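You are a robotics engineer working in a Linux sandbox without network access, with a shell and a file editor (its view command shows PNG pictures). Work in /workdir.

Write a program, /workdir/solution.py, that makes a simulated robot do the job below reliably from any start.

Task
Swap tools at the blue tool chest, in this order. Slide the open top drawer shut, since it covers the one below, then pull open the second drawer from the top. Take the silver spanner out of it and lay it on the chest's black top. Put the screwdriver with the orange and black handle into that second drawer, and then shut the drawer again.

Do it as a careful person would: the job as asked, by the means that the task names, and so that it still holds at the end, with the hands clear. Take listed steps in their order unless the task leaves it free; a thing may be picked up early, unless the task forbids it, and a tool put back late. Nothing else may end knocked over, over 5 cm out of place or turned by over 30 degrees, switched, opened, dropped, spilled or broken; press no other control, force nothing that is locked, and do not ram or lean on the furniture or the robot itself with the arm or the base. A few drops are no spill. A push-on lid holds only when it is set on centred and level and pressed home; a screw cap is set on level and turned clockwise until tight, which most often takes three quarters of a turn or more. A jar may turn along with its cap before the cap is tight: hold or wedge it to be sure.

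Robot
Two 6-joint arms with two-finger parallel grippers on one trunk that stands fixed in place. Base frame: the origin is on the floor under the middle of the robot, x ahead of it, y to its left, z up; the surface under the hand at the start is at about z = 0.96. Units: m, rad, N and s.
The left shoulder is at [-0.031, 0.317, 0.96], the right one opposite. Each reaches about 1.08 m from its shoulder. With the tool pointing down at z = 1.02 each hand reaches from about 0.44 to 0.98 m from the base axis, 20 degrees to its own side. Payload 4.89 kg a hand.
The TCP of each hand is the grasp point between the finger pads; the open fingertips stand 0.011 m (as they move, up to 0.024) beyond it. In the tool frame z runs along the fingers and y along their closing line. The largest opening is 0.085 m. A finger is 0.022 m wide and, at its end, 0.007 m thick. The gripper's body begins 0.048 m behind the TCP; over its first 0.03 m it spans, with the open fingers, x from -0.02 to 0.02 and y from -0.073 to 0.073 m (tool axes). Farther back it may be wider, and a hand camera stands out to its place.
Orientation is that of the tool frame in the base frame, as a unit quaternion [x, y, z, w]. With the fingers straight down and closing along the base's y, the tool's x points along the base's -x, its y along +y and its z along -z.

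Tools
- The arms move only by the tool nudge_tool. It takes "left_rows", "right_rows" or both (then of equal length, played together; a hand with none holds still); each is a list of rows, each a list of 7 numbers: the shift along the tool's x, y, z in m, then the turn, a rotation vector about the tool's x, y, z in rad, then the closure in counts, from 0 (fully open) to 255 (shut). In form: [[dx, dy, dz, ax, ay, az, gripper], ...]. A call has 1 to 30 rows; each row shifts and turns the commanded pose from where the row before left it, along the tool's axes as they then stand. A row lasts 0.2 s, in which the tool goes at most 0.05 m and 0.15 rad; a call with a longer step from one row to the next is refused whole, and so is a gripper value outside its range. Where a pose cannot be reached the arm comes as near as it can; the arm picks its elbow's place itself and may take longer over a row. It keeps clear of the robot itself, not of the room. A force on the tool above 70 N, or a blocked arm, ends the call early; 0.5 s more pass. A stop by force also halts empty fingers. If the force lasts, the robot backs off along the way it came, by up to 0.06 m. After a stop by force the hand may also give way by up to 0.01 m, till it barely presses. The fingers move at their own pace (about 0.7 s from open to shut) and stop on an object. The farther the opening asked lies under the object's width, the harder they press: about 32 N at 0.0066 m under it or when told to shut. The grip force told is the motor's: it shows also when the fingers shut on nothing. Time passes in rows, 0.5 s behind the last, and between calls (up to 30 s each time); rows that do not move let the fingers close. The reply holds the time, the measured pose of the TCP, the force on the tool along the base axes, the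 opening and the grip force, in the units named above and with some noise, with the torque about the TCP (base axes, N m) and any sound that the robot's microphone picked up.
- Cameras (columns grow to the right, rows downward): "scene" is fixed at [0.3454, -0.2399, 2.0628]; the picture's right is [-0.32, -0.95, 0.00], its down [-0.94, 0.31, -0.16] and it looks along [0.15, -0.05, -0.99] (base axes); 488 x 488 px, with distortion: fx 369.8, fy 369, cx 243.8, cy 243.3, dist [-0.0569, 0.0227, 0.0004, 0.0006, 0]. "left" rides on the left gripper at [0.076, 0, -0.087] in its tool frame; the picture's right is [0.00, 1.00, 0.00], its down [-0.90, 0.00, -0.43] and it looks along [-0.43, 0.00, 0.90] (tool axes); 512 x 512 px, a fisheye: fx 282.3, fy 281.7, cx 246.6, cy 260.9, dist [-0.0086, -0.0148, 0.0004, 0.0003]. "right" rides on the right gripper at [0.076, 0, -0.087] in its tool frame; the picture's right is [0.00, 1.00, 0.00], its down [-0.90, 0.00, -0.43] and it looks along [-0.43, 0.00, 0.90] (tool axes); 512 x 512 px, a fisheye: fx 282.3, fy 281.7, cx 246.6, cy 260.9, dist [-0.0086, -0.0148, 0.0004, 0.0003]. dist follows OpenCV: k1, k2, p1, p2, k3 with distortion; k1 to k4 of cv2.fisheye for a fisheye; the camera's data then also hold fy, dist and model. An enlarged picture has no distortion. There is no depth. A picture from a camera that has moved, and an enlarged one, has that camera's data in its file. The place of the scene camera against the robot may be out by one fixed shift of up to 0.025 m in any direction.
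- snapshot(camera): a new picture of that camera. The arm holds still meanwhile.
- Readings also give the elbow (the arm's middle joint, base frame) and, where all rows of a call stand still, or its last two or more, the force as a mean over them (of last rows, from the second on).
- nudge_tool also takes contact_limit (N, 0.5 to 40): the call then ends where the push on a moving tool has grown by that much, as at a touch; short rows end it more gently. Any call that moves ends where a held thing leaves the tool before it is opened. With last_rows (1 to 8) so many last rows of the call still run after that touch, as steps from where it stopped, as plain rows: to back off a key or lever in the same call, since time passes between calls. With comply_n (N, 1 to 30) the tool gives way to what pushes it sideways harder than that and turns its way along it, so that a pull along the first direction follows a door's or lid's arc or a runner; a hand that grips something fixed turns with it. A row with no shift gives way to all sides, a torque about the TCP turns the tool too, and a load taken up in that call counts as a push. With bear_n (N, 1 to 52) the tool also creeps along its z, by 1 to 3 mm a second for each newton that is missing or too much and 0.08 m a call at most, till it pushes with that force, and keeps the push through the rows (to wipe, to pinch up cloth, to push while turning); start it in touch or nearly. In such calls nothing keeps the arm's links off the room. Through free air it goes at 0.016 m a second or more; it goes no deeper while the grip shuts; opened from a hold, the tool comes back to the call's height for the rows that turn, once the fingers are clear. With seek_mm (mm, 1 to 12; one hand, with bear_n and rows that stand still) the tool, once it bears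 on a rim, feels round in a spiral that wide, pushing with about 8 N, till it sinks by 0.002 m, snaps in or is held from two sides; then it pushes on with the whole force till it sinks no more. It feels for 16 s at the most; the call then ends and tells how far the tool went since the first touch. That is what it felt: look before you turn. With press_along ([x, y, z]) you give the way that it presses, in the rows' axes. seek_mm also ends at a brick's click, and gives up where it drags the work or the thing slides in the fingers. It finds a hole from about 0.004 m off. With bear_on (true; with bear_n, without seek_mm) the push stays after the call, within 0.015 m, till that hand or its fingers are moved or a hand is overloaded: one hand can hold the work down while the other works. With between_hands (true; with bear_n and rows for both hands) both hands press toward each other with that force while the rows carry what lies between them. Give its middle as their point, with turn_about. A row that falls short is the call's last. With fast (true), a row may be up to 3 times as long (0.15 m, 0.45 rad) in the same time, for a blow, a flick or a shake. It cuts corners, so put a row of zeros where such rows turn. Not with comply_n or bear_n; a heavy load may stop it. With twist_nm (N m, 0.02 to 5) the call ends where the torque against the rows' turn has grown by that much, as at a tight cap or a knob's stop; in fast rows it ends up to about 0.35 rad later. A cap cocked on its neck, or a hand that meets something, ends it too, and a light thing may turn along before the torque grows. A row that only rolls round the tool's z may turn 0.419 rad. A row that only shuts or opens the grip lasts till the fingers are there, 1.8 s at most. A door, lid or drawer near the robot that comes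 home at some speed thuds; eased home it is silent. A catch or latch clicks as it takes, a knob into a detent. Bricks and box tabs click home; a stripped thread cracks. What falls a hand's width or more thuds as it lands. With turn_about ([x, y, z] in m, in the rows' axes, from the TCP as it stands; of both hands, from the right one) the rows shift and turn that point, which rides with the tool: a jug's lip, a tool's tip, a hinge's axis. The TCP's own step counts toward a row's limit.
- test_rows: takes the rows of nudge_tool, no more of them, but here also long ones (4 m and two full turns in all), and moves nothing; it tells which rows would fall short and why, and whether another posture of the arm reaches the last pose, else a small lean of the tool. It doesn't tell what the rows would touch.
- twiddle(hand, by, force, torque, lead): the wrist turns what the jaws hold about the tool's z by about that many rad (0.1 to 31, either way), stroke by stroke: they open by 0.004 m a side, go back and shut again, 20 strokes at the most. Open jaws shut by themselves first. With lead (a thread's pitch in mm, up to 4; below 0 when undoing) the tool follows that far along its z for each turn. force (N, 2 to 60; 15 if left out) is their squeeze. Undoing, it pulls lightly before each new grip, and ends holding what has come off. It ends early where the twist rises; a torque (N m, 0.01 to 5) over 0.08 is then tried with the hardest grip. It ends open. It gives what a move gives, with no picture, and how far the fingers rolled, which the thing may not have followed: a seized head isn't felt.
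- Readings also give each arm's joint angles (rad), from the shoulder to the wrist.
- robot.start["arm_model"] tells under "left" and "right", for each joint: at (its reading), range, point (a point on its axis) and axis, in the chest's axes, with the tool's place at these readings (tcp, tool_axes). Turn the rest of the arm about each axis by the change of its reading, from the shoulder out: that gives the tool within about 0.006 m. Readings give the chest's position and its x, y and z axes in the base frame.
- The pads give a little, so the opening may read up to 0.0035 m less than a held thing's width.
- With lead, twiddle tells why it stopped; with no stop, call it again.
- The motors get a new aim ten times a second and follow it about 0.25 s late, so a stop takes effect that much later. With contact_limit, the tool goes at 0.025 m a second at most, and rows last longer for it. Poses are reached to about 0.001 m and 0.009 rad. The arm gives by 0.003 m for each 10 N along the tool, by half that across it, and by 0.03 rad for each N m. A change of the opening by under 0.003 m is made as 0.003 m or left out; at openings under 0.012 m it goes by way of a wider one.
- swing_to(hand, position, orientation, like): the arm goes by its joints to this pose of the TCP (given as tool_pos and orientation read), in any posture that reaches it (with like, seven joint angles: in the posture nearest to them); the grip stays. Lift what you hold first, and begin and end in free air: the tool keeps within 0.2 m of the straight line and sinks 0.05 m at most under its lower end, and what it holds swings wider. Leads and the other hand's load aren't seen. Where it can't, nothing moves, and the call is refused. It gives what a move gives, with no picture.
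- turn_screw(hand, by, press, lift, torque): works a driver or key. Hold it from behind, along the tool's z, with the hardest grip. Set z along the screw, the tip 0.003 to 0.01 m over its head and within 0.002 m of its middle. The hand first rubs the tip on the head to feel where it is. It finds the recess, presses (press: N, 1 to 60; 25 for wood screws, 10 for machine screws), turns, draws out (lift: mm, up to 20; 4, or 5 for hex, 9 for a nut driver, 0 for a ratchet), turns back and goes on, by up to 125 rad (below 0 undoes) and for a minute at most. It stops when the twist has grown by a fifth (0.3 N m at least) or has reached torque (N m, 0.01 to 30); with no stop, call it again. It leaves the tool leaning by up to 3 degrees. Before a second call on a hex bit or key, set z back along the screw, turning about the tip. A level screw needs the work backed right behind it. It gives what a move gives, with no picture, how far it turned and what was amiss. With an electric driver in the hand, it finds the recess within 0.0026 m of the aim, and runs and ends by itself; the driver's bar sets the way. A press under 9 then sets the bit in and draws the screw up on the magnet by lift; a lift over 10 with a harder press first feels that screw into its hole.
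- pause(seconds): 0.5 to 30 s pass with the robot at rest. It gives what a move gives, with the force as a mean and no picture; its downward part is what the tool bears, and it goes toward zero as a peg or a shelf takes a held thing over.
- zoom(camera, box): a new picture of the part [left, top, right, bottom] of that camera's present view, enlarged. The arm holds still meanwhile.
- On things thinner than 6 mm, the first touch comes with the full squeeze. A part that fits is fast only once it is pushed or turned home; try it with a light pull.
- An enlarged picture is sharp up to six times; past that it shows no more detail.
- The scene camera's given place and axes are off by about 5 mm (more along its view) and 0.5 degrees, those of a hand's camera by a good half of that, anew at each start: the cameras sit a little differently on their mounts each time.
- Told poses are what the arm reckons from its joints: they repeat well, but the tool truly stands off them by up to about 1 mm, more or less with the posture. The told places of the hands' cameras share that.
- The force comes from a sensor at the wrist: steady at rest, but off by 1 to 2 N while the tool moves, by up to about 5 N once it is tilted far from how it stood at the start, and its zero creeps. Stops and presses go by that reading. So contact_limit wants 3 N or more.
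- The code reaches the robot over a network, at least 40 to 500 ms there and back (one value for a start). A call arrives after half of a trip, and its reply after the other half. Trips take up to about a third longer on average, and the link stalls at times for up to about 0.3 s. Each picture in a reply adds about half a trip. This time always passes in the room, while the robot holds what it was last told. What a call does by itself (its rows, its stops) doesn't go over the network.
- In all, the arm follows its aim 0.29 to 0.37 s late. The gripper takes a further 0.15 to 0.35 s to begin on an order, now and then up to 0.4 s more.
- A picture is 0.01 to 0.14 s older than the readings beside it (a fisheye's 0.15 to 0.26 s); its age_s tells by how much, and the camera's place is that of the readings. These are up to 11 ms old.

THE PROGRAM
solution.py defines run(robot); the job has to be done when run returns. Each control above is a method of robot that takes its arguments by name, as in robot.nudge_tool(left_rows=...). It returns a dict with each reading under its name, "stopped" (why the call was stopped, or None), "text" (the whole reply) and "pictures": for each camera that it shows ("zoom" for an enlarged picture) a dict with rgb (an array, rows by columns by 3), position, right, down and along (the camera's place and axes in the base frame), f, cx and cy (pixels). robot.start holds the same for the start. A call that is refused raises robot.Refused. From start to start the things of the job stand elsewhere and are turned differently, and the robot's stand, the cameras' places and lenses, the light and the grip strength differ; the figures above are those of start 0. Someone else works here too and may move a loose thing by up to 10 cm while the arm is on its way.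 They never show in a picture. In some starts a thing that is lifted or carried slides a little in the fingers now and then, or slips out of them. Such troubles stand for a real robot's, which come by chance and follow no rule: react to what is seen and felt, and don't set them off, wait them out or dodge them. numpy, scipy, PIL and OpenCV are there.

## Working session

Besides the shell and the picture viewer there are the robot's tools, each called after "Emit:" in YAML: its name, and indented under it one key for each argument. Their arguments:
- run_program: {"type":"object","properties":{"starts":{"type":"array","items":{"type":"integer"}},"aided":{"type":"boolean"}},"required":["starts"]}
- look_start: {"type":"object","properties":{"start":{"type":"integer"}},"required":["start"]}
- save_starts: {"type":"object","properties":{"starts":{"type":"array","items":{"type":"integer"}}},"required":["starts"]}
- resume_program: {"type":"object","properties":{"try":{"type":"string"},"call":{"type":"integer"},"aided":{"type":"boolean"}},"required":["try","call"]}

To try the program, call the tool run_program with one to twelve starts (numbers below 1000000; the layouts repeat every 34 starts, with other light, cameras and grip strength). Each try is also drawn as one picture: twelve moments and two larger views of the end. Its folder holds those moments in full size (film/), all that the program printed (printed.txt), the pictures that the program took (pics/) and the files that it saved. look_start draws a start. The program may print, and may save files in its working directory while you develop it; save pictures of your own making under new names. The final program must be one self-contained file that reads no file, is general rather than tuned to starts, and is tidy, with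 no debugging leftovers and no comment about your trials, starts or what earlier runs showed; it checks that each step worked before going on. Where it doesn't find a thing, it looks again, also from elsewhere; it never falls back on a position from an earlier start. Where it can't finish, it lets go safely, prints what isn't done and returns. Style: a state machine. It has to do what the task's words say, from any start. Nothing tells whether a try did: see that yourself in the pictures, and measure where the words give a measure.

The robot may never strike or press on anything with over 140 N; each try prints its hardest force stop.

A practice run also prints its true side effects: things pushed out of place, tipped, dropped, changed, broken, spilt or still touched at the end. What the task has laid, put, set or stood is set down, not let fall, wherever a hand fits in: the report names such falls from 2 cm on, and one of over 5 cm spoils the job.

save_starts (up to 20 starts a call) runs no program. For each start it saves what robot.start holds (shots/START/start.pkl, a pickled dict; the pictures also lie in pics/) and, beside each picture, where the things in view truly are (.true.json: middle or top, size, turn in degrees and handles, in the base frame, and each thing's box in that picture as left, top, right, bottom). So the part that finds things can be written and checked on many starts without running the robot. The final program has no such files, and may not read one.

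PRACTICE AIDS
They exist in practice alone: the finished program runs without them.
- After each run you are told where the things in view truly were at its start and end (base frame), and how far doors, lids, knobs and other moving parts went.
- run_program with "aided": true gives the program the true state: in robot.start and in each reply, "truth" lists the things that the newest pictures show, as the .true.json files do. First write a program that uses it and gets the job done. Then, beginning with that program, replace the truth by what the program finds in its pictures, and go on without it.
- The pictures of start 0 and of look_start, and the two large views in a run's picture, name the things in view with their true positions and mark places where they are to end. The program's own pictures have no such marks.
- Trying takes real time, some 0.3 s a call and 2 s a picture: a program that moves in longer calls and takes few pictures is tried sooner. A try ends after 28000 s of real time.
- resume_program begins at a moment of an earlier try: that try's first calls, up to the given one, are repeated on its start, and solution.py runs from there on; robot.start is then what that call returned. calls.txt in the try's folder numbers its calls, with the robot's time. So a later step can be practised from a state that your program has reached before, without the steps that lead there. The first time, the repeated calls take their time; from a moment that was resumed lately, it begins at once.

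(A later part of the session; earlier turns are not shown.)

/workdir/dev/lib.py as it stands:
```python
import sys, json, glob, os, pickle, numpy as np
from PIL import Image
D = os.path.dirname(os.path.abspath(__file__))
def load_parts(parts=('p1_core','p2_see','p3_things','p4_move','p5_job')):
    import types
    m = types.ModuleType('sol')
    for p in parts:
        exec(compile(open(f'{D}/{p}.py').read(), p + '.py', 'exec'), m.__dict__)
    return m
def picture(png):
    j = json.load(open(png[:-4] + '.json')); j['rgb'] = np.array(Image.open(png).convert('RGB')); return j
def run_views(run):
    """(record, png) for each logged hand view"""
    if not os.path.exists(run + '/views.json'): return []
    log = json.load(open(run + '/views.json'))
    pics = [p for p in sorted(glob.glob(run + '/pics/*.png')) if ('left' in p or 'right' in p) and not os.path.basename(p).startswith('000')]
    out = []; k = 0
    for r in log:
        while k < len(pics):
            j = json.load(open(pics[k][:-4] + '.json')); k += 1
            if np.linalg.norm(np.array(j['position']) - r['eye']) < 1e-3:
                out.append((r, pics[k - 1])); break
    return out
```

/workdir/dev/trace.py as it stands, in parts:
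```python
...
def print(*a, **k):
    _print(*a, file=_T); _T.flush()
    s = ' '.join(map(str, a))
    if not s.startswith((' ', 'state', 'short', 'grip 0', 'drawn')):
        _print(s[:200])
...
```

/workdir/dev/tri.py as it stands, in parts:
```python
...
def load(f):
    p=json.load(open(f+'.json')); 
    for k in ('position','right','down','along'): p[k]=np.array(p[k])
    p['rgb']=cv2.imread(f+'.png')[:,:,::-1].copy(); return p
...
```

```bash
cd /workdir; ls; ls runs; ls runs/010_start14 runs/010_start14/film; cat runs/010_start14/trace.txt | cut -c1-220 | head -120; nproc; free -g
```

```text
dev
pics
runs
shots
solution.py
start0
003_start6
004_start1
005_start1
006_start1
007_start1
008_start1
009_start0
009_start11
009_start15
009_start2
009_start3
009_start33
009_start4
009_start6
010_start10
010_start12
010_start13
010_start14
010_start16
010_start17
010_start18
010_start19
010_start5
010_start7
010_start8
010_start9
runs/010_start14:
calls.txt
film
film.png
pics
printed.txt
solution.py
trace.txt
views.json

runs/010_start14/film:
00_0s.png
01_20s.png
02_41s.png
03_73s.png
04_93s.png
05_128s.png
06_159s.png
07_187s.png
08_225s.png
09_267s.png
10_316s.png
11_360s.png
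state find_chest spanner 0.0
    2.8 r 8  [0.3596, -0.3393, 1.2801] F [0.1, 0.0, -0.3] w 0.0851 0.0 q [-0.18, -0.42, 1.53, 1.11, 1.57, -0.18]  
    4.7 l 3  [0.3591, 0.3397, 1.2798] F [0.3, -0.3, -0.1] w 0.0851 0.1 q [-0.18, -0.42, 1.53, 1.12, 1.57, -0.19]  
    8.7 l 11  [0.7142, 0.1038, 1.2781] F [0.8, 0.5, 1.4] w 0.0851 0.1 q [0.3, 0.4, 0.87, 1.63, 1.69, 0.29]  
    9.8 l 1  [0.7142, 0.104, 1.278] F [0.9, 0.1, 1.4] w 0.0851 0.1 q [0.3, 0.4, 0.87, 1.63, 1.68, 0.29]  
state shut_top spanner 9.8
    13.5 l 10  [0.5259, 0.0969, 0.9327] F [1.4, 0.3, 2.2] w 0.0 31.2 q [0.46, 0.21, 2.15, 2.85, 1.79, 0.41]  
    20.2 l 4 40 [0.6691, 0.0966, 0.9325] F [0.5, 0.4, 1.4] w 0.0 30.8 q [0.35, 0.44, 1.83, 2.76, 1.74, 0.3]  ['heard: click']
    23.4 l 15 20 [0.6828, 0.0964, 0.9321] F [-1.8, 2.0, 2.2] w 0.0 27.5 q [0.35, 0.46, 1.78, 2.74, 1.74, 0.3] stopped in row 12 (left hand): the force on the tool changed by as much as was asked; the  
    24.7 l 2  [0.6486, 0.0967, 0.9319] F [0.8, 0.6, 1.2] w 0.0 30.8 q [0.37, 0.41, 1.88, 2.78, 1.75, 0.32]  
state unlatch spanner 24.7
    28.5 l 13  [0.3585, 0.3414, 1.2773] F [1.2, -0.4, 0.3] w 0.0 30.7 q [-0.2, -0.43, 1.55, 1.13, 1.56, -0.2]  
    35.0 r 26  [0.6459, 0.096, 0.8244] F [-0.7, 3.5, -2.9] w 0.0551 0.0 q [0.77, 1.32, 1.3, 4.19, 2.35, -1.57]  
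    38.5 r 2 8 [0.706, 0.0962, 0.8241] F [-1.3, 3.6, -3.1] w 0.0551 0.1 q [0.7, 1.37, 1.15, 4.1, 2.28, -1.57]  
    40.9 r 1  [0.7057, 0.0963, 0.8225] F [-2.1, 4.1, -5.7] w 0.0237 38.2 q [0.7, 1.38, 1.15, 4.11, 2.28, -1.58]  
    43.2 r 7  [0.6885, 0.0962, 0.8226] F [6.7, 5.4, -5.7] w 0.0233 37.9 q [0.72, 1.37, 1.18, 4.14, 2.3, -1.58]  
    46.0 r 9  [0.6226, 0.0962, 0.8224] F [4.1, 2.2, -7.4] w 0.0233 38.1 q [0.8, 1.32, 1.33, 4.24, 2.37, -1.58]  
    48.1 r 1  [0.6224, 0.0962, 0.8223] F [-0.8, 3.7, -3.4] w 0.0551 0.0 q [0.8, 1.32, 1.33, 4.24, 2.38, -1.58]  
    49.4 r 2  [0.5814, 0.0969, 0.8253] F [-1.0, 3.3, -2.8] w 0.0551 0.0 q [0.85, 1.28, 1.42, 4.27, 2.43, -1.57]  
state draw_out spanner 49.4
    56.7 r 30  [0.6096, 0.0953, 1.0298] F [-0.7, 1.8, -1.1] w 0.0 28.0 q [0.65, 0.5, 1.38, 2.22, 1.82, 0.62]  
    58.4 r 4  [0.6689, 0.0961, 0.8926] F [-0.8, 1.4, -0.5] w 0.0 27.8 q [0.6, 0.72, 1.38, 2.46, 1.8, 0.57]  
    61.4 r 2 6 [0.6893, 0.0956, 0.8466] F [-1.0, 1.9, -0.8] w 0.0 28.3 q [0.59, 0.81, 1.35, 2.52, 1.8, 0.55]  
    73.4 r 7 40 [0.4123, 0.096, 0.8476] F [4.6, -0.2, 1.5] w 0.0 28.3 q [0.88, 0.5, 1.92, 2.7, 1.89, 0.84]  
    74.6 r 1  [0.4225, 0.0969, 0.8463] F [-1.3, 2.2, -1.0] w 0.0 28.0 q [0.87, 0.51, 1.9, 2.7, 1.88, 0.83]  
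    76.0 r 2  [0.3982, 0.0963, 0.9012] F [-0.7, 1.6, -1.5] w 0.0 27.9 q [0.9, 0.39, 1.9, 2.57, 1.89, 0.86]  
    78.5 r 7  [0.5838, 0.0953, 1.0575] F [0.1, -1.5, 0.0] w 0.0851 0.1 q [0.56, 0.67, 0.85, 1.36, 1.47, 0.55]  
    79.7 r 1  [0.5837, 0.0954, 1.057] F [0.1, -1.2, 0.0] w 0.0851 0.1 q [0.56, 0.67, 0.85, 1.36, 1.47, 0.55]  
drawn [0.0, np.float64(0.3487873471941584)] 0.3380000000000003
state find_thing spanner 79.7
    81.4 r 1  [0.5837, 0.0954, 1.057] F [-0.1, -1.1, -0.2] w 0.0851 0.1 q [0.56, 0.67, 0.85, 1.36, 1.47, 0.55]  
    82.5 r 1  [0.5837, 0.0953, 1.0571] F [-0.1, -1.0, 0.3] w 0.0851 0.1 q [0.56, 0.67, 0.85, 1.36, 1.47, 0.55]  
state grip spanner 82.5
    85.8 r 9  [0.4848, 0.3211, 0.8516] F [0.1, -0.2, 0.1] w 0.0414 0.0 q [0.89, 1.02, 0.79, 1.81, 1.57, 0.38]  
    87.0 r 1  [0.4847, 0.3209, 0.8516] F [0.3, -0.3, -0.2] w 0.0414 0.0 q [0.89, 1.01, 0.79, 1.81, 1.57, 0.38]  
    88.5 r 1  [0.4854, 0.3218, 0.8268] F [0.1, -0.3, 0.2] w 0.0414 0.1 q [0.89, 1.04, 0.81, 1.85, 1.57, 0.38]  
    90.8 r 1 5 [0.4852, 0.3215, 0.7915] F [-0.5, 0.3, 0.4] w 0.0414 0.1 q [0.89, 1.07, 0.84, 1.91, 1.57, 0.38]  
    93.4 r 11 4 [0.4854, 0.3219, 0.7809] F [0.4, 0.0, 0.9] w 0.0414 0.5 q [0.89, 1.09, 0.84, 1.93, 1.57, 0.38] stopped in row 9 (right hand): the force on the tool changed by as much as was asked; the  
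short -0.0005270691990835186
    94.5 r 1  [0.4853, 0.3218, 0.782] F [0.0, -0.3, 0.2] w 0.0414 0.1 q [0.89, 1.08, 0.84, 1.93, 1.57, 0.38]  
    96.4 r 1  [0.4853, 0.322, 0.7829] F [0.7, -0.3, 1.6] w 0.0137 37.6 q [0.89, 1.08, 0.84, 1.93, 1.57, 0.38]  
grip 0.0137
state carry spanner 96.4
    98.4 r 5  [0.4851, 0.3219, 0.8319] F [0.0, -0.1, -1.2] w 0.0137 38.1 q [0.89, 1.03, 0.8, 1.84, 1.57, 0.38]  
carry: no place
state carry spanner 98.4
    113.1 r 5  [0.4849, 0.3216, 0.8817] F [-0.1, -0.1, -1.5] w 0.0137 38.3 q [0.89, 1.0, 0.75, 1.75, 1.57, 0.38]  
carry: no place
state carry spanner 113.1
    127.7 r 5  [0.4849, 0.321, 0.9319] F [-0.3, 0.1, -1.7] w 0.0137 37.6 q [0.89, 0.97, 0.66, 1.64, 1.57, 0.38]  
    139.1 r 25  [0.8212, -0.1056, 1.0343] F [0.3, -0.1, -0.7] w 0.0137 37.8 q [0.23, 0.86, 0.6, 1.46, 1.57, -1.84]  
    142.1 r 2 5 [0.821, -0.1057, 0.9942] F [0.1, -0.3, -0.6] w 0.0137 37.6 q [0.23, 0.86, 0.72, 1.57, 1.57, -1.85]  
    144.4 r 13 4 [0.8212, -0.1058, 0.9842] F [0.2, -0.3, 1.4] w 0.0137 38.0 q [0.23, 0.86, 0.74, 1.6, 1.57, -1.85] stopped in row 8 (right hand): the force on the tool changed by as much as was asked; the  
short 0.00029865873740513607 0.0137
    146.0 r 1  [0.8212, -0.1058, 0.9842] F [-0.1, -0.1, 0.7] w 0.0337 0.0 q [0.23, 0.86, 0.74, 1.6, 1.57, -1.85]  
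    147.7 r 4  [0.8218, -0.1054, 1.0536] F [0.2, -0.5, -0.7] w 0.0337 0.1 q [0.23, 0.88, 0.53, 1.4, 1.57, -1.85]  
    149.8 r 1  [0.8218, -0.1053, 1.0536] F [0.2, -0.5, -0.3] w 0.0847 0.1 q [0.23, 0.88, 0.53, 1.4, 1.57, -1.85]  
state find_thing screwdriver 149.8
    155.0 r 18  [0.3599, -0.3387, 1.2806] F [0.0, -0.2, 0.0] w 0.0847 0.2 q [-0.18, -0.42, 1.53, 1.12, 1.57, -0.18]  
    158.9 l 13  [0.7739, 0.0955, 1.2437] F [0.5, -0.1, 1.5] w 0.0851 0.0 q [0.29, 0.55, 0.74, 1.65, 1.68, 0.27]  
    160.0 l 1  [0.7736, 0.0959, 1.244] F [0.4, 0.2, 1.5] w 0.0851 0.1 q [0.29, 0.55, 0.74, 1.65, 1.68, 0.26]  
state grip screwdriver 160.0
    164.9 l 17  [0.8609, 0.2275, 1.0491] F [0.3, -0.8, 0.3] w 0.0625 0.2 q [0.07, 0.87, 0.56, 1.43, 1.56, -1.49]  
    166.1 l 1  [0.861, 0.2277, 1.0491] F [0.3, -1.0, 0.4] w 0.0625 0.0 q [0.07, 0.87, 0.56, 1.43, 1.56, -1.49]  
    167.5 l 1  [0.861, 0.2276, 1.0242] F [0.9, -0.4, -0.3] w 0.0625 0.0 q [0.07, 0.86, 0.64, 1.5, 1.56, -1.49]  
    169.8 l 1 5 [0.861, 0.2276, 0.9897] F [0.1, -0.6, 0.0] w 0.0625 0.1 q [0.07, 0.85, 0.74, 1.59, 1.56, -1.49]  
    172.5 l 11 4 [0.861, 0.2274, 0.9785] F [0.7, -0.6, 1.2] w 0.0625 0.0 q [0.07, 0.86, 0.76, 1.62, 1.56, -1.49] stopped in row 9 (left hand): the force on the tool changed by as much as was asked; the c 
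short -0.00013487193748029647
    173.6 l 1  [0.861, 0.2274, 0.9785] F [0.9, -0.8, 2.9] w 0.0625 0.2 q [0.07, 0.86, 0.76, 1.62, 1.56, -1.49]  
    176.7 l 1  [0.8604, 0.2276, 0.9834] F [-3.0, -0.3, 11.9] w 0.0333 36.9 q [0.07, 0.86, 0.75, 1.61, 1.57, -1.49]  
grip 0.0333
state carry screwdriver 176.7
    178.8 l 6  [0.8607, 0.2275, 1.0272] F [-0.1, -0.9, -0.8] w 0.0333 36.9 q [0.07, 0.86, 0.63, 1.49, 1.57, -1.49]  
    182.4 l 18  [0.6145, 0.2155, 1.0118] F [-0.2, -0.6, 0.3] w 0.0 21.2 q [0.12, 0.24, 1.63, 1.87, 1.57, -1.44] stopped in row 11 (left hand): the held thing left the tool; the commanded pose is now the 
lost it
state find_thing screwdriver 182.4
    186.9 l 17  [0.7734, 0.0961, 1.2464] F [0.7, 0.4, 0.6] w 0.0847 0.0 q [0.29, 0.54, 0.74, 1.66, 1.67, 0.26]  
    188.1 l 1  [0.7734, 0.0963, 1.2466] F [1.0, 0.4, 0.6] w 0.0847 0.0 q [0.28, 0.54, 0.75, 1.66, 1.67, 0.26]  
state grip screwdriver 188.1
    194.5 l 19  [0.658, 0.1849, 0.854] F [1.4, 0.3, 1.3] w 0.0448 0.0 q [0.16, 0.48, 2.04, 3.03, 1.57, 1.57]  
    195.6 l 1  [0.6582, 0.1851, 0.8537] F [1.4, 0.3, 1.3] w 0.0448 0.0 q [0.16, 0.48, 2.04, 3.03, 1.57, 1.57]  
    197.2 l 1  [0.6706, 0.183, 0.8319] F [0.3, 0.0, 1.7] w 0.0448 0.1 q [0.16, 0.55, 2.01, 3.06, 1.57, 1.57]  
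    199.1 l 1 5 [0.6779, 0.182, 0.8184] F [1.0, -0.1, 1.5] w 0.0448 0.0 q [0.16, 0.59, 2.0, 3.1, 1.57, 1.57] stopped in row 1 (left hand): the force on the tool changed by as much as was asked; the c 
    200.3 l 11 4 [0.6779, 0.1819, 0.8184] F [0.8, -0.4, 1.1] w 0.0448 0.1 q [0.17, 0.59, 2.0, 3.1, 1.57, 1.58] stopped in row 2 (left hand): the force on the tool changed by as much as was asked; the c 
short 0.02945695056972252
    201.5 l 1  [0.6777, 0.1819, 0.8177] F [0.1, 0.0, 1.4] w 0.0448 0.1 q [0.17, 0.59, 2.0, 3.09, 1.58, 1.58]  
    203.2 l 1  [0.6777, 0.1818, 0.8176] F [0.9, 0.0, 1.2] w 0.0 30.8 q [0.17, 0.59, 2.0, 3.09, 1.58, 1.58]  
grip 0.0
    205.3 l 1  [0.6777, 0.1818, 0.8176] F [1.1, -0.4, 1.5] w 0.0444 0.1 q [0.17, 0.59, 2.0, 3.09, 1.58, 1.58]  
    207.0 l 4  [0.645, 0.1871, 0.8783] F [1.1, -0.3, 0.9] w 0.0444 0.0 q [0.17, 0.41, 2.07, 2.99, 1.58, 1.58]  
state find_thing screwdriver 207.0
    212.4 l 21  [0.7777, 0.0947, 1.2455] F [0.4, 0.3, 0.2] w 0.0851 0.0 q [0.29, 0.57, 0.7, 1.62, 1.67, 0.26]  
    213.6 l 1  [0.7776, 0.0949, 1.2458] F [0.2, 0.2, 0.4] w 0.0851 0.1 q [0.29, 0.56, 0.7, 1.62, 1.67, 0.26]  
state grip screwdriver 213.6
    219.9 l 19  [0.6596, 0.1856, 0.8543] F [0.8, 0.0, 1.7] w 0.0451 0.1 q [0.16, 0.48, 2.04, 3.04, 1.57, 1.57]  
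    221.0 l 1  [0.6593, 0.1854, 0.8535] F [0.6, -0.1, 1.6] w 0.0451 0.0 q [0.16, 0.48, 2.04, 3.04, 1.57, 1.57]  
    222.5 l 1  [0.6721, 0.1841, 0.8321] F [0.8, -0.1, 0.8] w 0.0451 0.0 q [0.16, 0.55, 2.01, 3.07, 1.57, 1.57]  
    224.6 l 1 5 [0.68, 0.1821, 0.8139] F [-3.3, 0.1, -0.3] w 0.0451 0.1 q [0.17, 0.61, 2.0, 3.14, 1.58, 1.58] stopped in row 1 (left hand): the force on the tool changed by as much as was asked; the c 
    225.8 l 11 4 [0.6797, 0.1819, 0.8136] F [-3.2, -0.1, -0.5] w 0.0451 0.0 q [0.17, 0.61, 2.0, 3.13, 1.58, 1.58] stopped in row 3 (left hand): the force on the tool changed by as much as was asked; the c 
short 0.02439686251866719
    227.0 l 1  [0.6798, 0.1825, 0.8135] F [-6.3, 1.9, 0.0] w 0.0451 0.0 q [0.17, 0.61, 2.0, 3.13, 1.58, 1.57]  
    229.4 l 1  [0.6815, 0.1822, 0.8134] F [0.7, 0.3, 0.9] w 0.0 29.3 q [0.16, 0.6, 1.99, 3.1, 1.58, 1.58]  
grip 0.0
    231.3 l 1  [0.681, 0.1818, 0.8049] F [-1.6, -1.3, -19.5] w 0.0433 0.0 q [0.16, 0.62, 1.98, 3.1, 1.57, 1.58]  
    233.1 l 4  [0.6468, 0.1877, 0.8739] F [0.9, 0.0, 1.0] w 0.0448 0.0 q [0.17, 0.42, 2.07, 3.0, 1.58, 1.58]  
state find_thing screwdriver 233.1
    238.4 l 21  [0.7736, 0.0955, 1.2477] F [0.7, 0.2, 1.0] w 0.0847 0.1 q [0.29, 0.55, 0.73, 1.65, 1.67, 0.26]  
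    239.5 l 1  [0.7738, 0.0958, 1.2472] F [0.6, 0.5, 1.0] w 0.0847 0.0 q [0.29, 0.55, 0.74, 1.65, 1.67, 0.26]  
state grip screwdriver 239.5
    245.8 l 19  [0.6581, 0.1852, 0.8547] F [0.8, 0.0, 1.3] w 0.0448 0.1 q [0.17, 0.48, 2.04, 3.02, 1.57, 1.57]  
    247.0 l 1  [0.6581, 0.1853, 0.8549] F [1.0, 0.1, 1.3] w 0.0448 0.1 q [0.17, 0.48, 2.04, 3.02, 1.57, 1.57]  
    248.5 l 1  [0.6709, 0.1832, 0.8326] F [0.2, 0.0, 1.1] w 0.0448 0.1 q [0.16, 0.55, 2.01, 3.06, 1.57, 1.57]  
    250.6 l 1 5 [0.6792, 0.1814, 0.8136] F [-2.1, -0.6, -0.3] w 0.0448 0.1 q [0.17, 0.6, 2.0, 3.11, 1.57, 1.58] stopped in row 1 (left hand): the force on the tool changed by as much as was asked; the c 
    252.0 l 11 4 [0.6798, 0.1817, 0.8127] F [-1.1, 0.6, 0.0] w 0.0448 0.1 q [0.17, 0.61, 2.0, 3.13, 1.58, 1.58] stopped in row 4 (left hand): the force on the tool changed by as much as was asked; the c 
short 0.023546652514591242
    253.2 l 1  [0.6793, 0.1817, 0.8129] F [-6.0, 0.7, 0.2] w 0.0448 0.1 q [0.17, 0.61, 2.0, 3.12, 1.58, 1.58]  
    254.9 l 1  [0.6814, 0.1811, 0.8132] F [0.8, 0.2, 1.0] w 0.0 30.7 q [0.17, 0.6, 1.98, 3.09, 1.57, 1.57]  
grip 0.0
    256.8 l 1  [0.6805, 0.1812, 0.805] F [-2.2, -0.5, -17.6] w 0.0429 0.0 q [0.16, 0.62, 1.98, 3.09, 1.57, 1.57]  
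    258.6 l 4  [0.6466, 0.1864, 0.8731] F [1.3, -0.5, 1.5] w 0.0444 0.1 q [0.17, 0.42, 2.06, 2.99, 1.57, 1.57]  
2
               total        used        free      shared  buff/cache   available
Mem:               3           0           3           0           0           3
Swap:              0           0           0
```

```bash
cd /workdir; cat shots/0/pics/000_scene.true.json 2>/dev/null | head -c 3500 || ls shots/0 shots/0/pics; ls shots/0 shots/0/pics; cat dev/t_things.py
```

```text
{"time_s": 0.0, "things": [{"name": "top tool chest drawer", "centre": [0.53, -0.459, 0.872], "handles": [[0.414, -0.344, 0.912]], "moves": "slides", "axis": [-0.71, 0.71, 0.0], "now": 0.12, "shut_open": [0.0, 0.375], "box": [189, 188, 383, 317]}, {"name": "tool chest top", "top": [0.684, -0.614, 0.96], "size": [0.656, 0.436], "yaw": -135.0}, {"name": "cross screwdriver", "centre": [0.66, -0.687, 0.975], "size": [0.204, 0.034, 0.031], "yaw": 140.0, "tilt": 0, "foot_top_z": [0.96, 0.991], "handles": [[0.703, -0.724, 0.975]], "box": [342, 131, 370, 192]}]}shots/0:
pics
start.pkl

shots/0/pics:
000_left.json
000_left.png
000_left.true.json
000_right.json
000_right.png
000_right.true.json
000_scene.json
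000_scene.png
000_scene.true.json
from lib import *
import time
from multiprocessing import Pool
S=load_parts(('p1_core','p2_see','p3_things'))
def one(run):
    out=[]; seen=set()
    for r,p in run_views(run):
        key=tuple(np.round(r['eye'],2))+(str(r['truth'].get('spanner')),str(r['truth'].get('cross screwdriver')))
        if r['held'] or r['opening']<0.04 or key in seen or not r['chest']: continue
        seen.add(key)
        c=S.Chest(*r['chest'][:3]); c.drawn=r['chest'][3:]
        if c.drawn[1]<0.1: continue
        v=S.View(picture(p),S.Pose(np.array(r['point']),np.array(r['axes'])),min(r['opening'],0.085))
        for sn,surf in (('top',c.top),('liner',c.liner)):
            if (sn=='top')!=(r['point'][2]>1.2 or (c.to_local(np.array(r['point']))[0]<0.22 and r['point'][2]>0.96)): continue
            t0=time.time()
            sd=S.see_screwdriver(v,c,surf); sp,score=S.see_spanner(v,c,surf,sd); dt=time.time()-t0
            pl=S.Plan(v,c,surf,0.01)
            for thing,name,lie,sc in ((S.SCREWDRIVER,'cross screwdriver',sd,1.0*(sd is not None)),(S.SPANNER,'spanner',sp,score)):
                t=r['truth'].get(name); rec=dict(png=p,surf=sn,name=name,score=float(sc),vis=0,dt=dt,err=None)
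                if t and abs(t['centre'][2]-surf.z)<0.03:
                    way=S.turn(S.UP,np.radians(t['yaw']))[:,0]; pt=np.array(t['handles'][0])+(0.009*way if thing is S.SCREWDRIVER else 0)
                    ends=[-0.08,0.08] if thing is S.SPANNER else [-0.05,0.045]
                    cells=((c.to_local(pt+np.outer(np.linspace(*ends,20),way))[:,:2]-pl.low)/S.CELL).round().astype(int)
                    cells=np.clip(cells,0,np.array(pl.seen.shape)-1)
                    rec['vis']=float(pl.seen[cells[:,0],cells[:,1]].mean()); rec['dist']=float(np.linalg.norm(pt-v.eye))
                    if lie is not None:
                        d=lie.point-pt; a=np.degrees(np.arctan2(S.cross(way,lie.way)[2],way@lie.way))
                        if thing is S.SPANNER: a=(a+90)%180-90
                        rec['err']=[round(float(d@way)*1000),round(float(S.cross(way,d)[2])*1000),round(a)]
                out.append(rec)
    return out
if __name__=='__main__':
    runs=[r for r in sorted(glob.glob('/workdir/runs/0*')) if r.split('/')[-1]>=(sys.argv[1] if len(sys.argv)>1 else '008')]
    R=sum(Pool(2).map(one,runs,1),[]); json.dump(R,open('/tmp/things.json','w'))
    print('dt',np.mean([r['dt'] for r in R]))
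    for name in ('cross screwdriver','spanner'):
        Q=[r for r in R if r['name']==name]
        good=lambda r: r['err'] and abs(r['err'][0])<20 and abs(r['err'][1])<9 and abs(r['err'][2])<9
        G=[r for r in Q if good(r)]; E=np.abs([r['err'] for r in G])
        print(name,len(Q),'good',len(G),'err p50/p95/max',np.percentile(E,[50,95,100],axis=0).round(1).tolist())
        print(' lowest good',[(round(r['score'],2),r['vis']) for r in sorted(G,key=lambda r:r['score'])[:14]])
        B=sorted([r for r in Q if not good(r) and r['score']>0],key=lambda r:-r['score'])
        for r in B[:12]: print('  bad',r['png'][14:],r['surf'],round(r['score'],2),r['vis'],r['err'])
        for r in [r for r in Q if not good(r) and r['vis']>0.85][:25]: print('  missed',r['png'][14:],r['surf'],round(r['score'],2),r['vis'],r['err'],round(r['dist'],2))
```

View /workdir/runs/009_start0/film.png

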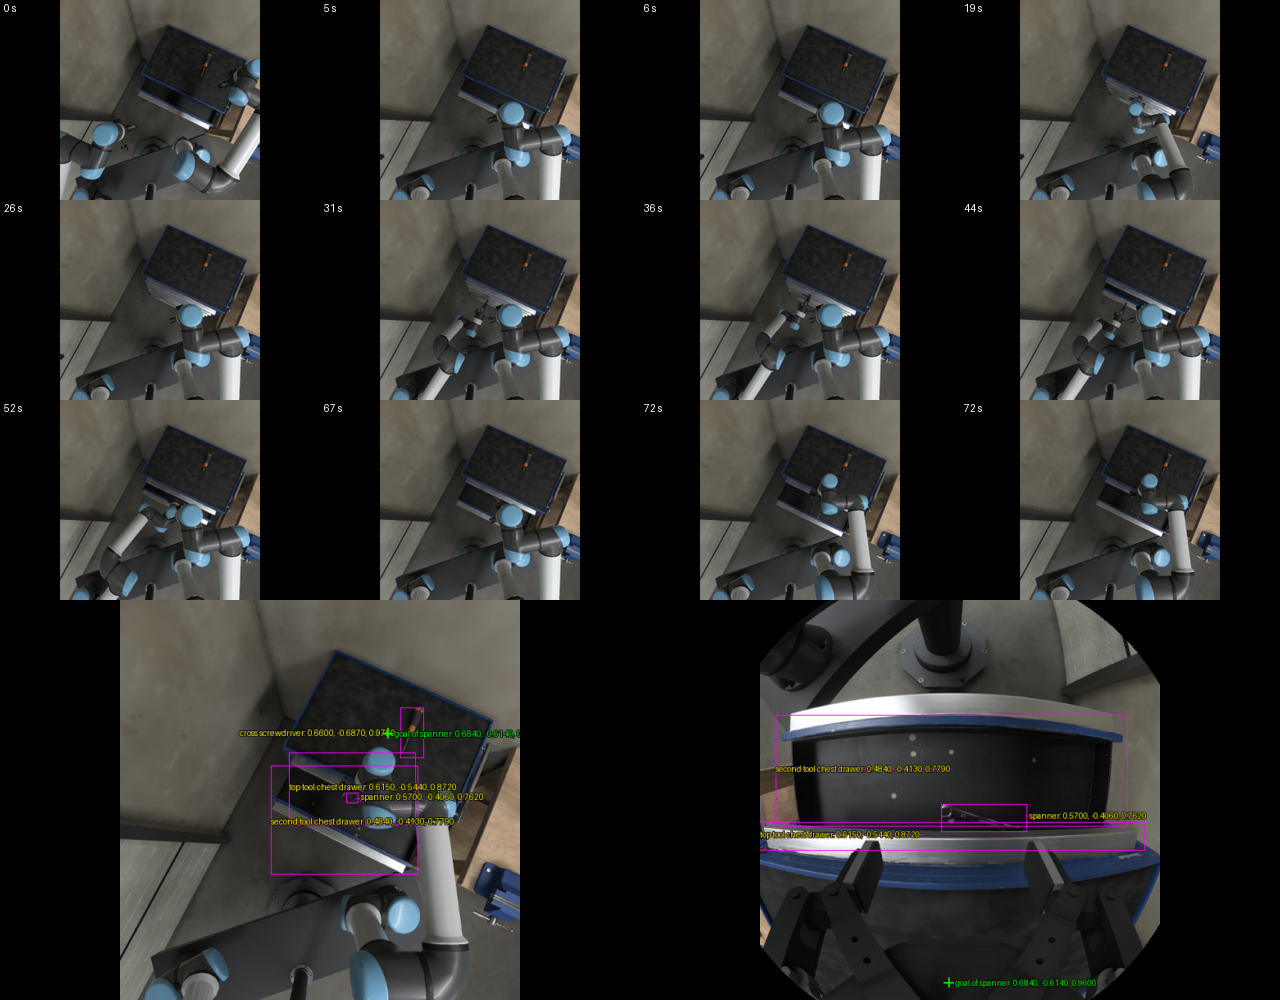

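```bash
cd /workdir; cat runs/009_start0/printed.txt | head -60; python3 - <<'E'
import json,glob
for k in range(34):
    t=json.load(open(f'shots/{k}/pics/000_scene.true.json'))['things']
    d={x['name']:x for x in t}
    top=d.get('tool chest top'); s=d.get('cross screwdriver'); dr=d.get('top tool chest drawer')
    print(k,top['top'],top['yaw'], s and (s['handles'][0],s['yaw']), dr and dr['now'], [n for n in d if n not in('tool chest top','cross screwdriver','top tool chest drawer')])
E
```

```text
state find_chest spanner 0.0
    2.6 r 9  [0.3592, -0.3402, 1.2808] F [-0.7, -0.7, 0.3] w 0.0853 0.2 q [-0.18, -0.42, 1.53, 1.11, 1.57, -0.18]  
    5.4 l 10  [0.3596, 0.3394, 1.2798] F [0.1, -0.7, 0.0] w 0.0853 0.1 q [-0.19, -0.42, 1.53, 1.11, 1.57, -0.19]  
    8.7 r 10  [0.4977, -0.4569, 1.2787] F [-0.9, -0.5, -0.2] w 0.0853 0.1 q [-0.3, -0.29, 1.6, 1.65, 1.74, 0.46]  
    9.6 r 1  [0.4976, -0.4567, 1.2785] F [-1.1, -0.5, -0.2] w 0.0853 0.0 q [-0.3, -0.29, 1.6, 1.65, 1.74, 0.46]  
state shut_top spanner 9.6
    12.7 r 10  [0.382, -0.305, 0.9362] F [-0.4, -1.3, 0.8] w 0.0 22.7 q [0.15, -0.33, 2.5, 2.39, 1.85, 0.91]  
    19.1 r 4 40 [0.4825, -0.4054, 0.9365] F [-1.5, -0.4, 0.4] w 0.0 23.2 q [-0.17, -0.13, 2.38, 2.54, 1.77, 0.59]  ['heard: click']
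    21.5 r 15 20 [0.4886, -0.41, 0.937] F [-0.9, 1.8, -0.2] w 0.0 23.1 q [-0.19, -0.12, 2.36, 2.52, 1.76, 0.57] stopped in row 9 (right hand): the force on the tool changed by as much as was asked; the commanded pose now l 
    22.6 r 2  [0.4643, -0.386, 0.9359] F [-0.6, -0.7, 0.0] w 0.0 23.4 q [-0.12, -0.17, 2.41, 2.52, 1.78, 0.63]  
state unlatch spanner 22.6
    25.6 r 10  [0.3567, -0.3372, 1.278] F [-0.2, -1.1, -1.0] w 0.0 23.5 q [-0.17, -0.43, 1.54, 1.13, 1.58, -0.17]  
    30.8 l 22  [0.5093, -0.3329, 0.8245] F [0.1, 2.5, 2.0] w 0.0553 0.1 q [0.92, 1.35, 1.21, 4.13, 1.7, 1.57]  
    33.9 l 2 8 [0.5522, -0.3755, 0.8234] F [-0.3, 2.6, 2.3] w 0.0553 0.0 q [0.9, 1.45, 0.94, 3.96, 1.68, 1.57]  
    36.2 l 1  [0.5522, -0.3752, 0.8219] F [-1.1, 5.1, -4.6] w 0.0235 31.3 q [0.9, 1.46, 0.93, 3.97, 1.68, 1.57]  
    38.4 l 7  [0.5404, -0.3632, 0.8219] F [6.5, -2.5, -8.4] w 0.0235 31.5 q [0.91, 1.43, 1.01, 4.02, 1.69, 1.57]  
    40.9 l 9  [0.4933, -0.3164, 0.822] F [2.4, 1.6, -13.5] w 0.0235 32.2 q [0.92, 1.34, 1.28, 4.2, 1.7, 1.57]  
    43.9 l 1  [0.4934, -0.3163, 0.8206] F [0.4, 2.0, 2.1] w 0.0553 0.0 q [0.92, 1.33, 1.29, 4.19, 1.7, 1.57]  
    45.2 l 3  [0.4639, -0.2874, 0.8257] F [0.5, 1.7, 2.0] w 0.0553 0.0 q [0.93, 1.28, 1.44, 4.29, 1.71, 1.57]  
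state draw_out spanner 45.2
    51.8 l 29  [0.4775, -0.3989, 0.8917] F [-0.5, 1.1, 0.4] w 0.0 23.1 q [0.97, 0.98, 0.92, 2.31, 1.64, 0.17]  
    54.5 l 2 6 [0.4921, -0.4127, 0.8462] F [-0.4, 0.9, 1.3] w 0.0 24.0 q [0.97, 1.08, 0.85, 2.34, 1.64, 0.16]  
    59.8 l 3 40 [0.412, -0.333, 0.8469] F [3.3, -3.8, 1.4] w 0.0 22.2 q [1.0, 0.82, 1.35, 2.59, 1.65, 0.19]  
    60.7 l 1  [0.4197, -0.3404, 0.8465] F [-0.3, 0.7, 0.1] w 0.0 23.4 q [0.99, 0.84, 1.31, 2.56, 1.65, 0.18]  
    61.8 l 2  [0.4023, -0.3231, 0.9008] F [-0.4, 0.6, -0.2] w 0.0 23.7 q [1.0, 0.73, 1.37, 2.51, 1.66, 0.19]  
    66.6 l 20  [0.3602, 0.3413, 1.278] F [0.2, -0.8, 0.3] w 0.0 23.9 q [-0.2, -0.42, 1.54, 1.12, 1.56, -0.2]  
    69.2 r 9  [0.4747, -0.3967, 1.0566] F [0.5, 0.1, 0.4] w 0.0848 0.1 q [-0.33, -0.13, 1.88, 1.57, 1.48, 0.45]  
    70.1 r 1  [0.4748, -0.3969, 1.0569] F [-0.1, -0.1, 0.1] w 0.0848 0.0 q [-0.33, -0.13, 1.88, 1.57, 1.48, 0.45]  
drawn [0.0, np.float64(0.18388912850999403)] 0.17900000000000013
state find_thing spanner 70.1
    71.3 r 1  [0.4748, -0.3969, 1.0569] F [-0.1, -0.2, 0.1] w 0.0848 0.1 q [-0.33, -0.13, 1.88, 1.57, 1.48, 0.45]  
    72.2 r 1  [0.4748, -0.3969, 1.0569] F [-0.2, 0.0, 0.2] w 0.0848 0.0 q [-0.33, -0.13, 1.88, 1.57, 1.48, 0.45]  
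state grip spanner 72.2
grip: the spanner is out of reach
state grip spanner 72.2
grip: the spanner is out of reach
state grip spanner 72.2
grip: the spanner is out of reach
state grip spanner 72.2
grip: the spanner is out of reach
state grip spanner 72.2
grip: the spanner is out of reach
state grip spanner 72.2
grip: the spanner is out of reach
state grip spanner 72.2
grip: the spanner is out of reach
state grip spanner 72.2
grip: the spanner is out of reach
Not done: lay the spanner on the top; put the screwdriver into the second drawer; shut the second drawer
0 [0.684, -0.614, 0.96] -135.0 ([0.703, -0.724, 0.975], 140.0) 0.12 []
1 [0.918, 0.05, 0.96] -90.0 ([0.764, 0.097, 0.975], 50.0) 0.12 ['vice jaw']
2 [0.968, 0.05, 0.96] -90.0 ([0.934, -0.027, 0.975], 90.0) 0.12 ['flat screwdriver']
3 [0.918, 0.0, 0.96] -90.0 ([0.855, 0.02, 0.975], -173.0) 0.12 ['flat screwdriver']
4 [0.918, 0.0, 0.96] -90.0 ([0.968, -0.018, 0.975], -126.0) 0.12 []
5 [0.918, 0.1, 0.96] -90.0 ([0.964, 0.052, 0.975], 141.0) 0.12 []
6 [0.968, 0.1, 0.96] -90.0 ([1.004, -0.11, 0.975], 48.0) 0.12 ['second tool chest drawer', 'vice jaw', 'vice screw bar', 'flat screwdriver']
7 [0.968, 0.05, 0.96] -90.0 ([0.86, 0.146, 0.975], -10.0) 0.12 []
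8 [0.918, 0.05, 0.96] -90.0 ([0.916, 0.056, 0.975], -170.0) 0.12 []
9 [0.918, 0.05, 0.96] -90.0 ([0.9, -0.045, 0.975], 49.0) 0.12 []
10 [0.918, 0.0, 0.96] -90.0 ([0.842, 0.117, 0.975], 11.0) 0.12 []
11 [0.918, 0.05, 0.96] -90.0 ([0.987, 0.129, 0.975], -112.0) 0.12 []
12 [0.918, 0.05, 0.96] -90.0 ([0.771, -0.036, 0.975], 98.0) 0.12 []
13 [0.918, 0.1, 0.96] -90.0 ([0.923, 0.164, 0.975], -115.0) 0.12 ['second tool chest drawer']
14 [0.968, 0.1, 0.96] -90.0 ([0.86, 0.237, 0.975], -89.0) 0.12 []
15 [0.918, 0.05, 0.96] -90.0 ([0.973, -0.154, 0.975], 138.0) 0.12 []
16 [0.968, 0.1, 0.96] -90.0 ([0.82, 0.048, 0.975], -34.0) 0.12 []
17 [0.918, 0.0, 0.96] -90.0 ([0.856, 0.072, 0.975], 170.0) 0.12 ['flat screwdriver']
18 [0.918, 0.1, 0.96] -90.0 ([0.741, 0.093, 0.975], 28.0) 0.12 []
19 [0.918, 0.05, 0.96] -90.0 ([0.803, 0.025, 0.975], 108.0) 0.12 ['flat screwdriver']
20 [0.918, -0.05, 0.96] -90.0 ([0.799, -0.111, 0.975], 4.0) 0.12 []
21 [0.918, 0.1, 0.96] -90.0 ([0.9, 0.14, 0.975], 35.0) 0.12 ['flat screwdriver']
22 [0.918, 0.1, 0.96] -90.0 ([0.891, 0.119, 0.975], -164.0) 0.12 []
23 [0.918, 0.05, 0.96] -90.0 ([0.831, -0.235, 0.975], 89.0) 0.12 []
24 [0.968, 0.05, 0.96] -90.0 ([0.811, 0.006, 0.975], -99.0) 0.12 []
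25 [0.968, 0.05, 0.96] -90.0 ([0.821, 0.094, 0.975], -20.0) 0.12 []
26 [0.918, 0.05, 0.96] -90.0 ([0.817, 0.043, 0.975], 21.0) 0.12 []
27 [0.918, 0.05, 0.96] -90.0 ([0.929, 0.034, 0.975], 116.0) 0.12 []
28 [0.918, 0.05, 0.96] -90.0 ([0.87, 0.093, 0.975], -165.0) 0.12 []
29 [0.918, 0.0, 0.96] -90.0 ([0.933, -0.045, 0.975], -6.0) 0.12 []
30 [0.968, 0.0, 0.96] -90.0 ([0.915, 0.135, 0.975], -40.0) 0.12 []
31 [0.918, 0.05, 0.96] -90.0 ([0.804, -0.219, 0.975], -7.0) 0.12 ['vice jaw']
32 [0.918, 0.1, 0.96] -90.0 ([0.933, 0.098, 0.975], 111.0) 0.12 ['vice jaw']
33 [0.918, 0.05, 0.96] -90.0 ([0.994, 0.048, 0.975], -133.0) 0.12 []
```

```bash
cd /workdir; cut -c1-150 runs/009_start0/calls.txt | sed -n 20,45p; cp solution.py dev/old_solution.py; cat > solution.py <<'E'
import numpy as np
from scipy.spatial.transform import Rotation
def run(robot):
    r = robot.start
    out = np.array([-0.7071, 0.7071, 0])
    for k in range(6):
        R = Rotation.from_quat(r['left_orientation']).as_matrix()
        d = R.T @ out * 0.002
        r = robot.nudge_tool(left_rows=[[*map(float, d), 0, 0, 0, 255]] * 8, contact_limit=8)
        print(r['clock'], r['left_tool_pos'], r['left_contact_force'], r['stopped'])
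        if r['stopped']:
            break
    robot.snapshot(camera='scene')
    robot.zoom(camera='scene', box=[220, 280, 360, 420])
E
```

```text
20 36.2 s nudge_tool
21 38.4 s nudge_tool
22 40.9 s nudge_tool
23 43.9 s nudge_tool
24 45.2 s nudge_tool
25 45.3 s test_rows
26 51.8 s nudge_tool
27 54.5 s nudge_tool
28 59.8 s nudge_tool
29 60.7 s nudge_tool
30 61.8 s nudge_tool
31 61.9 s test_rows
32 66.6 s nudge_tool
33 66.7 s test_rows
34 69.2 s nudge_tool
35 70.1 s nudge_tool
36 70.2 s snapshot
37 70.3 s test_rows
38 71.3 s nudge_tool
39 72.2 s nudge_tool
40 72.3 s snapshot
```

Emit:
resume_program:
  try: "runs/009_start0"
  call: 28

```text
start 0: the program ran to its end; ended at 62 s after 3 calls; force stops 0; side effects: tool chest drawer5 is still touched; picture: runs/011_start0/film.png
truly, at the start (base frame, m): top tool chest drawer middle [0.53, -0.459, 0.872], slid to 0.12 (shut 0.0, open 0.375); tool chest top top [0.684, -0.614, 0.96], turned -135.0 degrees; cross screwdriver middle [0.66, -0.687, 0.975], turned 140.0 degrees
truly, at the end (base frame, m): top tool chest drawer middle [0.615, -0.544, 0.872], slid to -0.0 (shut 0.0, open 0.375); second tool chest drawer middle [0.476, -0.405, 0.779], slid to 0.1958 (shut 0.0, open 0.375); spanner middle [0.562, -0.398, 0.762], turned -150.0 degrees; tool chest top top [0.684, -0.614, 0.96], turned -135.0 degrees; cross screwdriver middle [0.66, -0.687, 0.975], turned 140.0 degrees; second tool chest drawer inside top [0.54, -0.469, 0.759], turned -135.0 degrees; fourth tool chest drawer middle [0.615, -0.544, 0.592], slid to 0.0 (shut 0.0, open 0.375)
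truly, parts that move: top tool chest drawer slides from 0 (shut) to 375 (open) mm: 120 at the start, 0 to 120 on the way, -0 at the end; fourth tool chest drawer slides from 0 (shut) to 375 (open) mm: 0 at the start, 0 to 0 on the way, 0 at the end; fifth tool chest drawer slides from 0 (shut) to 375 (open) mm: 0 at the start, 0 to 0 on the way, 0 at the end; second tool chest drawer slides from 0 (shut) to 375 (open) mm: 195.8 at the start, 195.8 to 195.8 on the way, 195.8 at the end
62.1 [0.4044, -0.325, 0.8472] [0.4, -0.3, 0.7] stopped in row 8 (left hand): the force on the tool changed by as much as was asked; the commanded pose now lies on the row's line, as far along as the tool got
```

```bash
cd /workdir; ls runs/011_start0 runs/011_start0/pics; cat runs/011_start0/printed.txt
```

```text
runs/011_start0:
calls.txt
film
film.png
pics
printed.txt
solution.py

runs/011_start0/pics:
040_scene.json
040_scene.png
041_zoom.json
041_zoom.png
62.1 [0.4044, -0.325, 0.8472] [0.4, -0.3, 0.7] stopped in row 8 (left hand): the force on the tool changed by as much as was asked; the commanded pose now lies on the row's line, as far along as the tool got
```

View /workdir/runs/011_start0/pics/041_zoom.png

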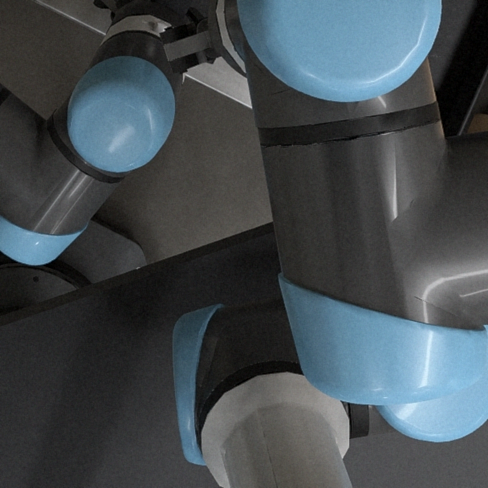

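```bash
cd /workdir; cat > solution.py <<'E'
import numpy as np
from scipy.spatial.transform import Rotation
def run(robot):
    r = robot.start
    out = np.array([-0.7071, 0.7071, 0])
    for k in range(8):
        R = Rotation.from_quat(r['left_orientation']).as_matrix()
        d = R.T @ out * 0.002
        r = robot.nudge_tool(left_rows=[[*map(float, d), 0, 0, 0, 255]] * 2 + [[0, 0, 0, 0, 0, 0, 255]] * 3)
        print(r['clock'], r['left_tool_pos'], r['left_contact_force'], r['stopped'])
        if r['stopped'] or np.linalg.norm(r['left_contact_force']) > 20:
            break
E
```

```text
(no output)
```

Emit:
resume_program:
  try: "runs/009_start0"
  call: 28

```text
start 0: the program ran to its end; ended at 68 s after 5 calls; force stops 0; side effects: tool chest drawer5 is still touched; picture: runs/012_start0/film.png
truly, at the start (base frame, m): top tool chest drawer middle [0.53, -0.459, 0.872], slid to 0.12 (shut 0.0, open 0.375); tool chest top top [0.684, -0.614, 0.96], turned -135.0 degrees; cross screwdriver middle [0.66, -0.687, 0.975], turned 140.0 degrees
truly, at the end (base frame, m): top tool chest drawer middle [0.615, -0.544, 0.872], slid to -0.0 (shut 0.0, open 0.375); second tool chest drawer middle [0.476, -0.405, 0.779], slid to 0.1958 (shut 0.0, open 0.375); spanner middle [0.562, -0.398, 0.762], turned -150.0 degrees; tool chest top top [0.684, -0.614, 0.96], turned -135.0 degrees; cross screwdriver middle [0.66, -0.687, 0.975], turned 140.0 degrees; second tool chest drawer inside top [0.54, -0.469, 0.759], turned -135.0 degrees; fourth tool chest drawer middle [0.615, -0.544, 0.592], slid to 0.0 (shut 0.0, open 0.375)
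truly, parts that move: top tool chest drawer slides from 0 (shut) to 375 (open) mm: 120 at the start, -0 to 120 on the way, -0 at the end; second tool chest drawer slides from 0 (shut) to 375 (open) mm: 185 at the start, 185 to 195.8 on the way, 195.8 at the end; fourth tool chest drawer slides from 0 (shut) to 375 (open) mm: 0 at the start, 0 to 0 on the way, 0 at the end
61.5 [0.4096, -0.3304, 0.8469] [2.9, -3.2, 1.4] None
63.2 [0.4066, -0.3271, 0.8471] [2.6, -2.9, 1.0] None
64.9 [0.4045, -0.3251, 0.847] [4.9, -6.1, 0.4] None
66.6 [0.4044, -0.3248, 0.8472] [11.8, -15.7, 0.3] None
68.3 [0.4042, -0.3243, 0.8476] [21.9, -25.8, 0.2] None
```

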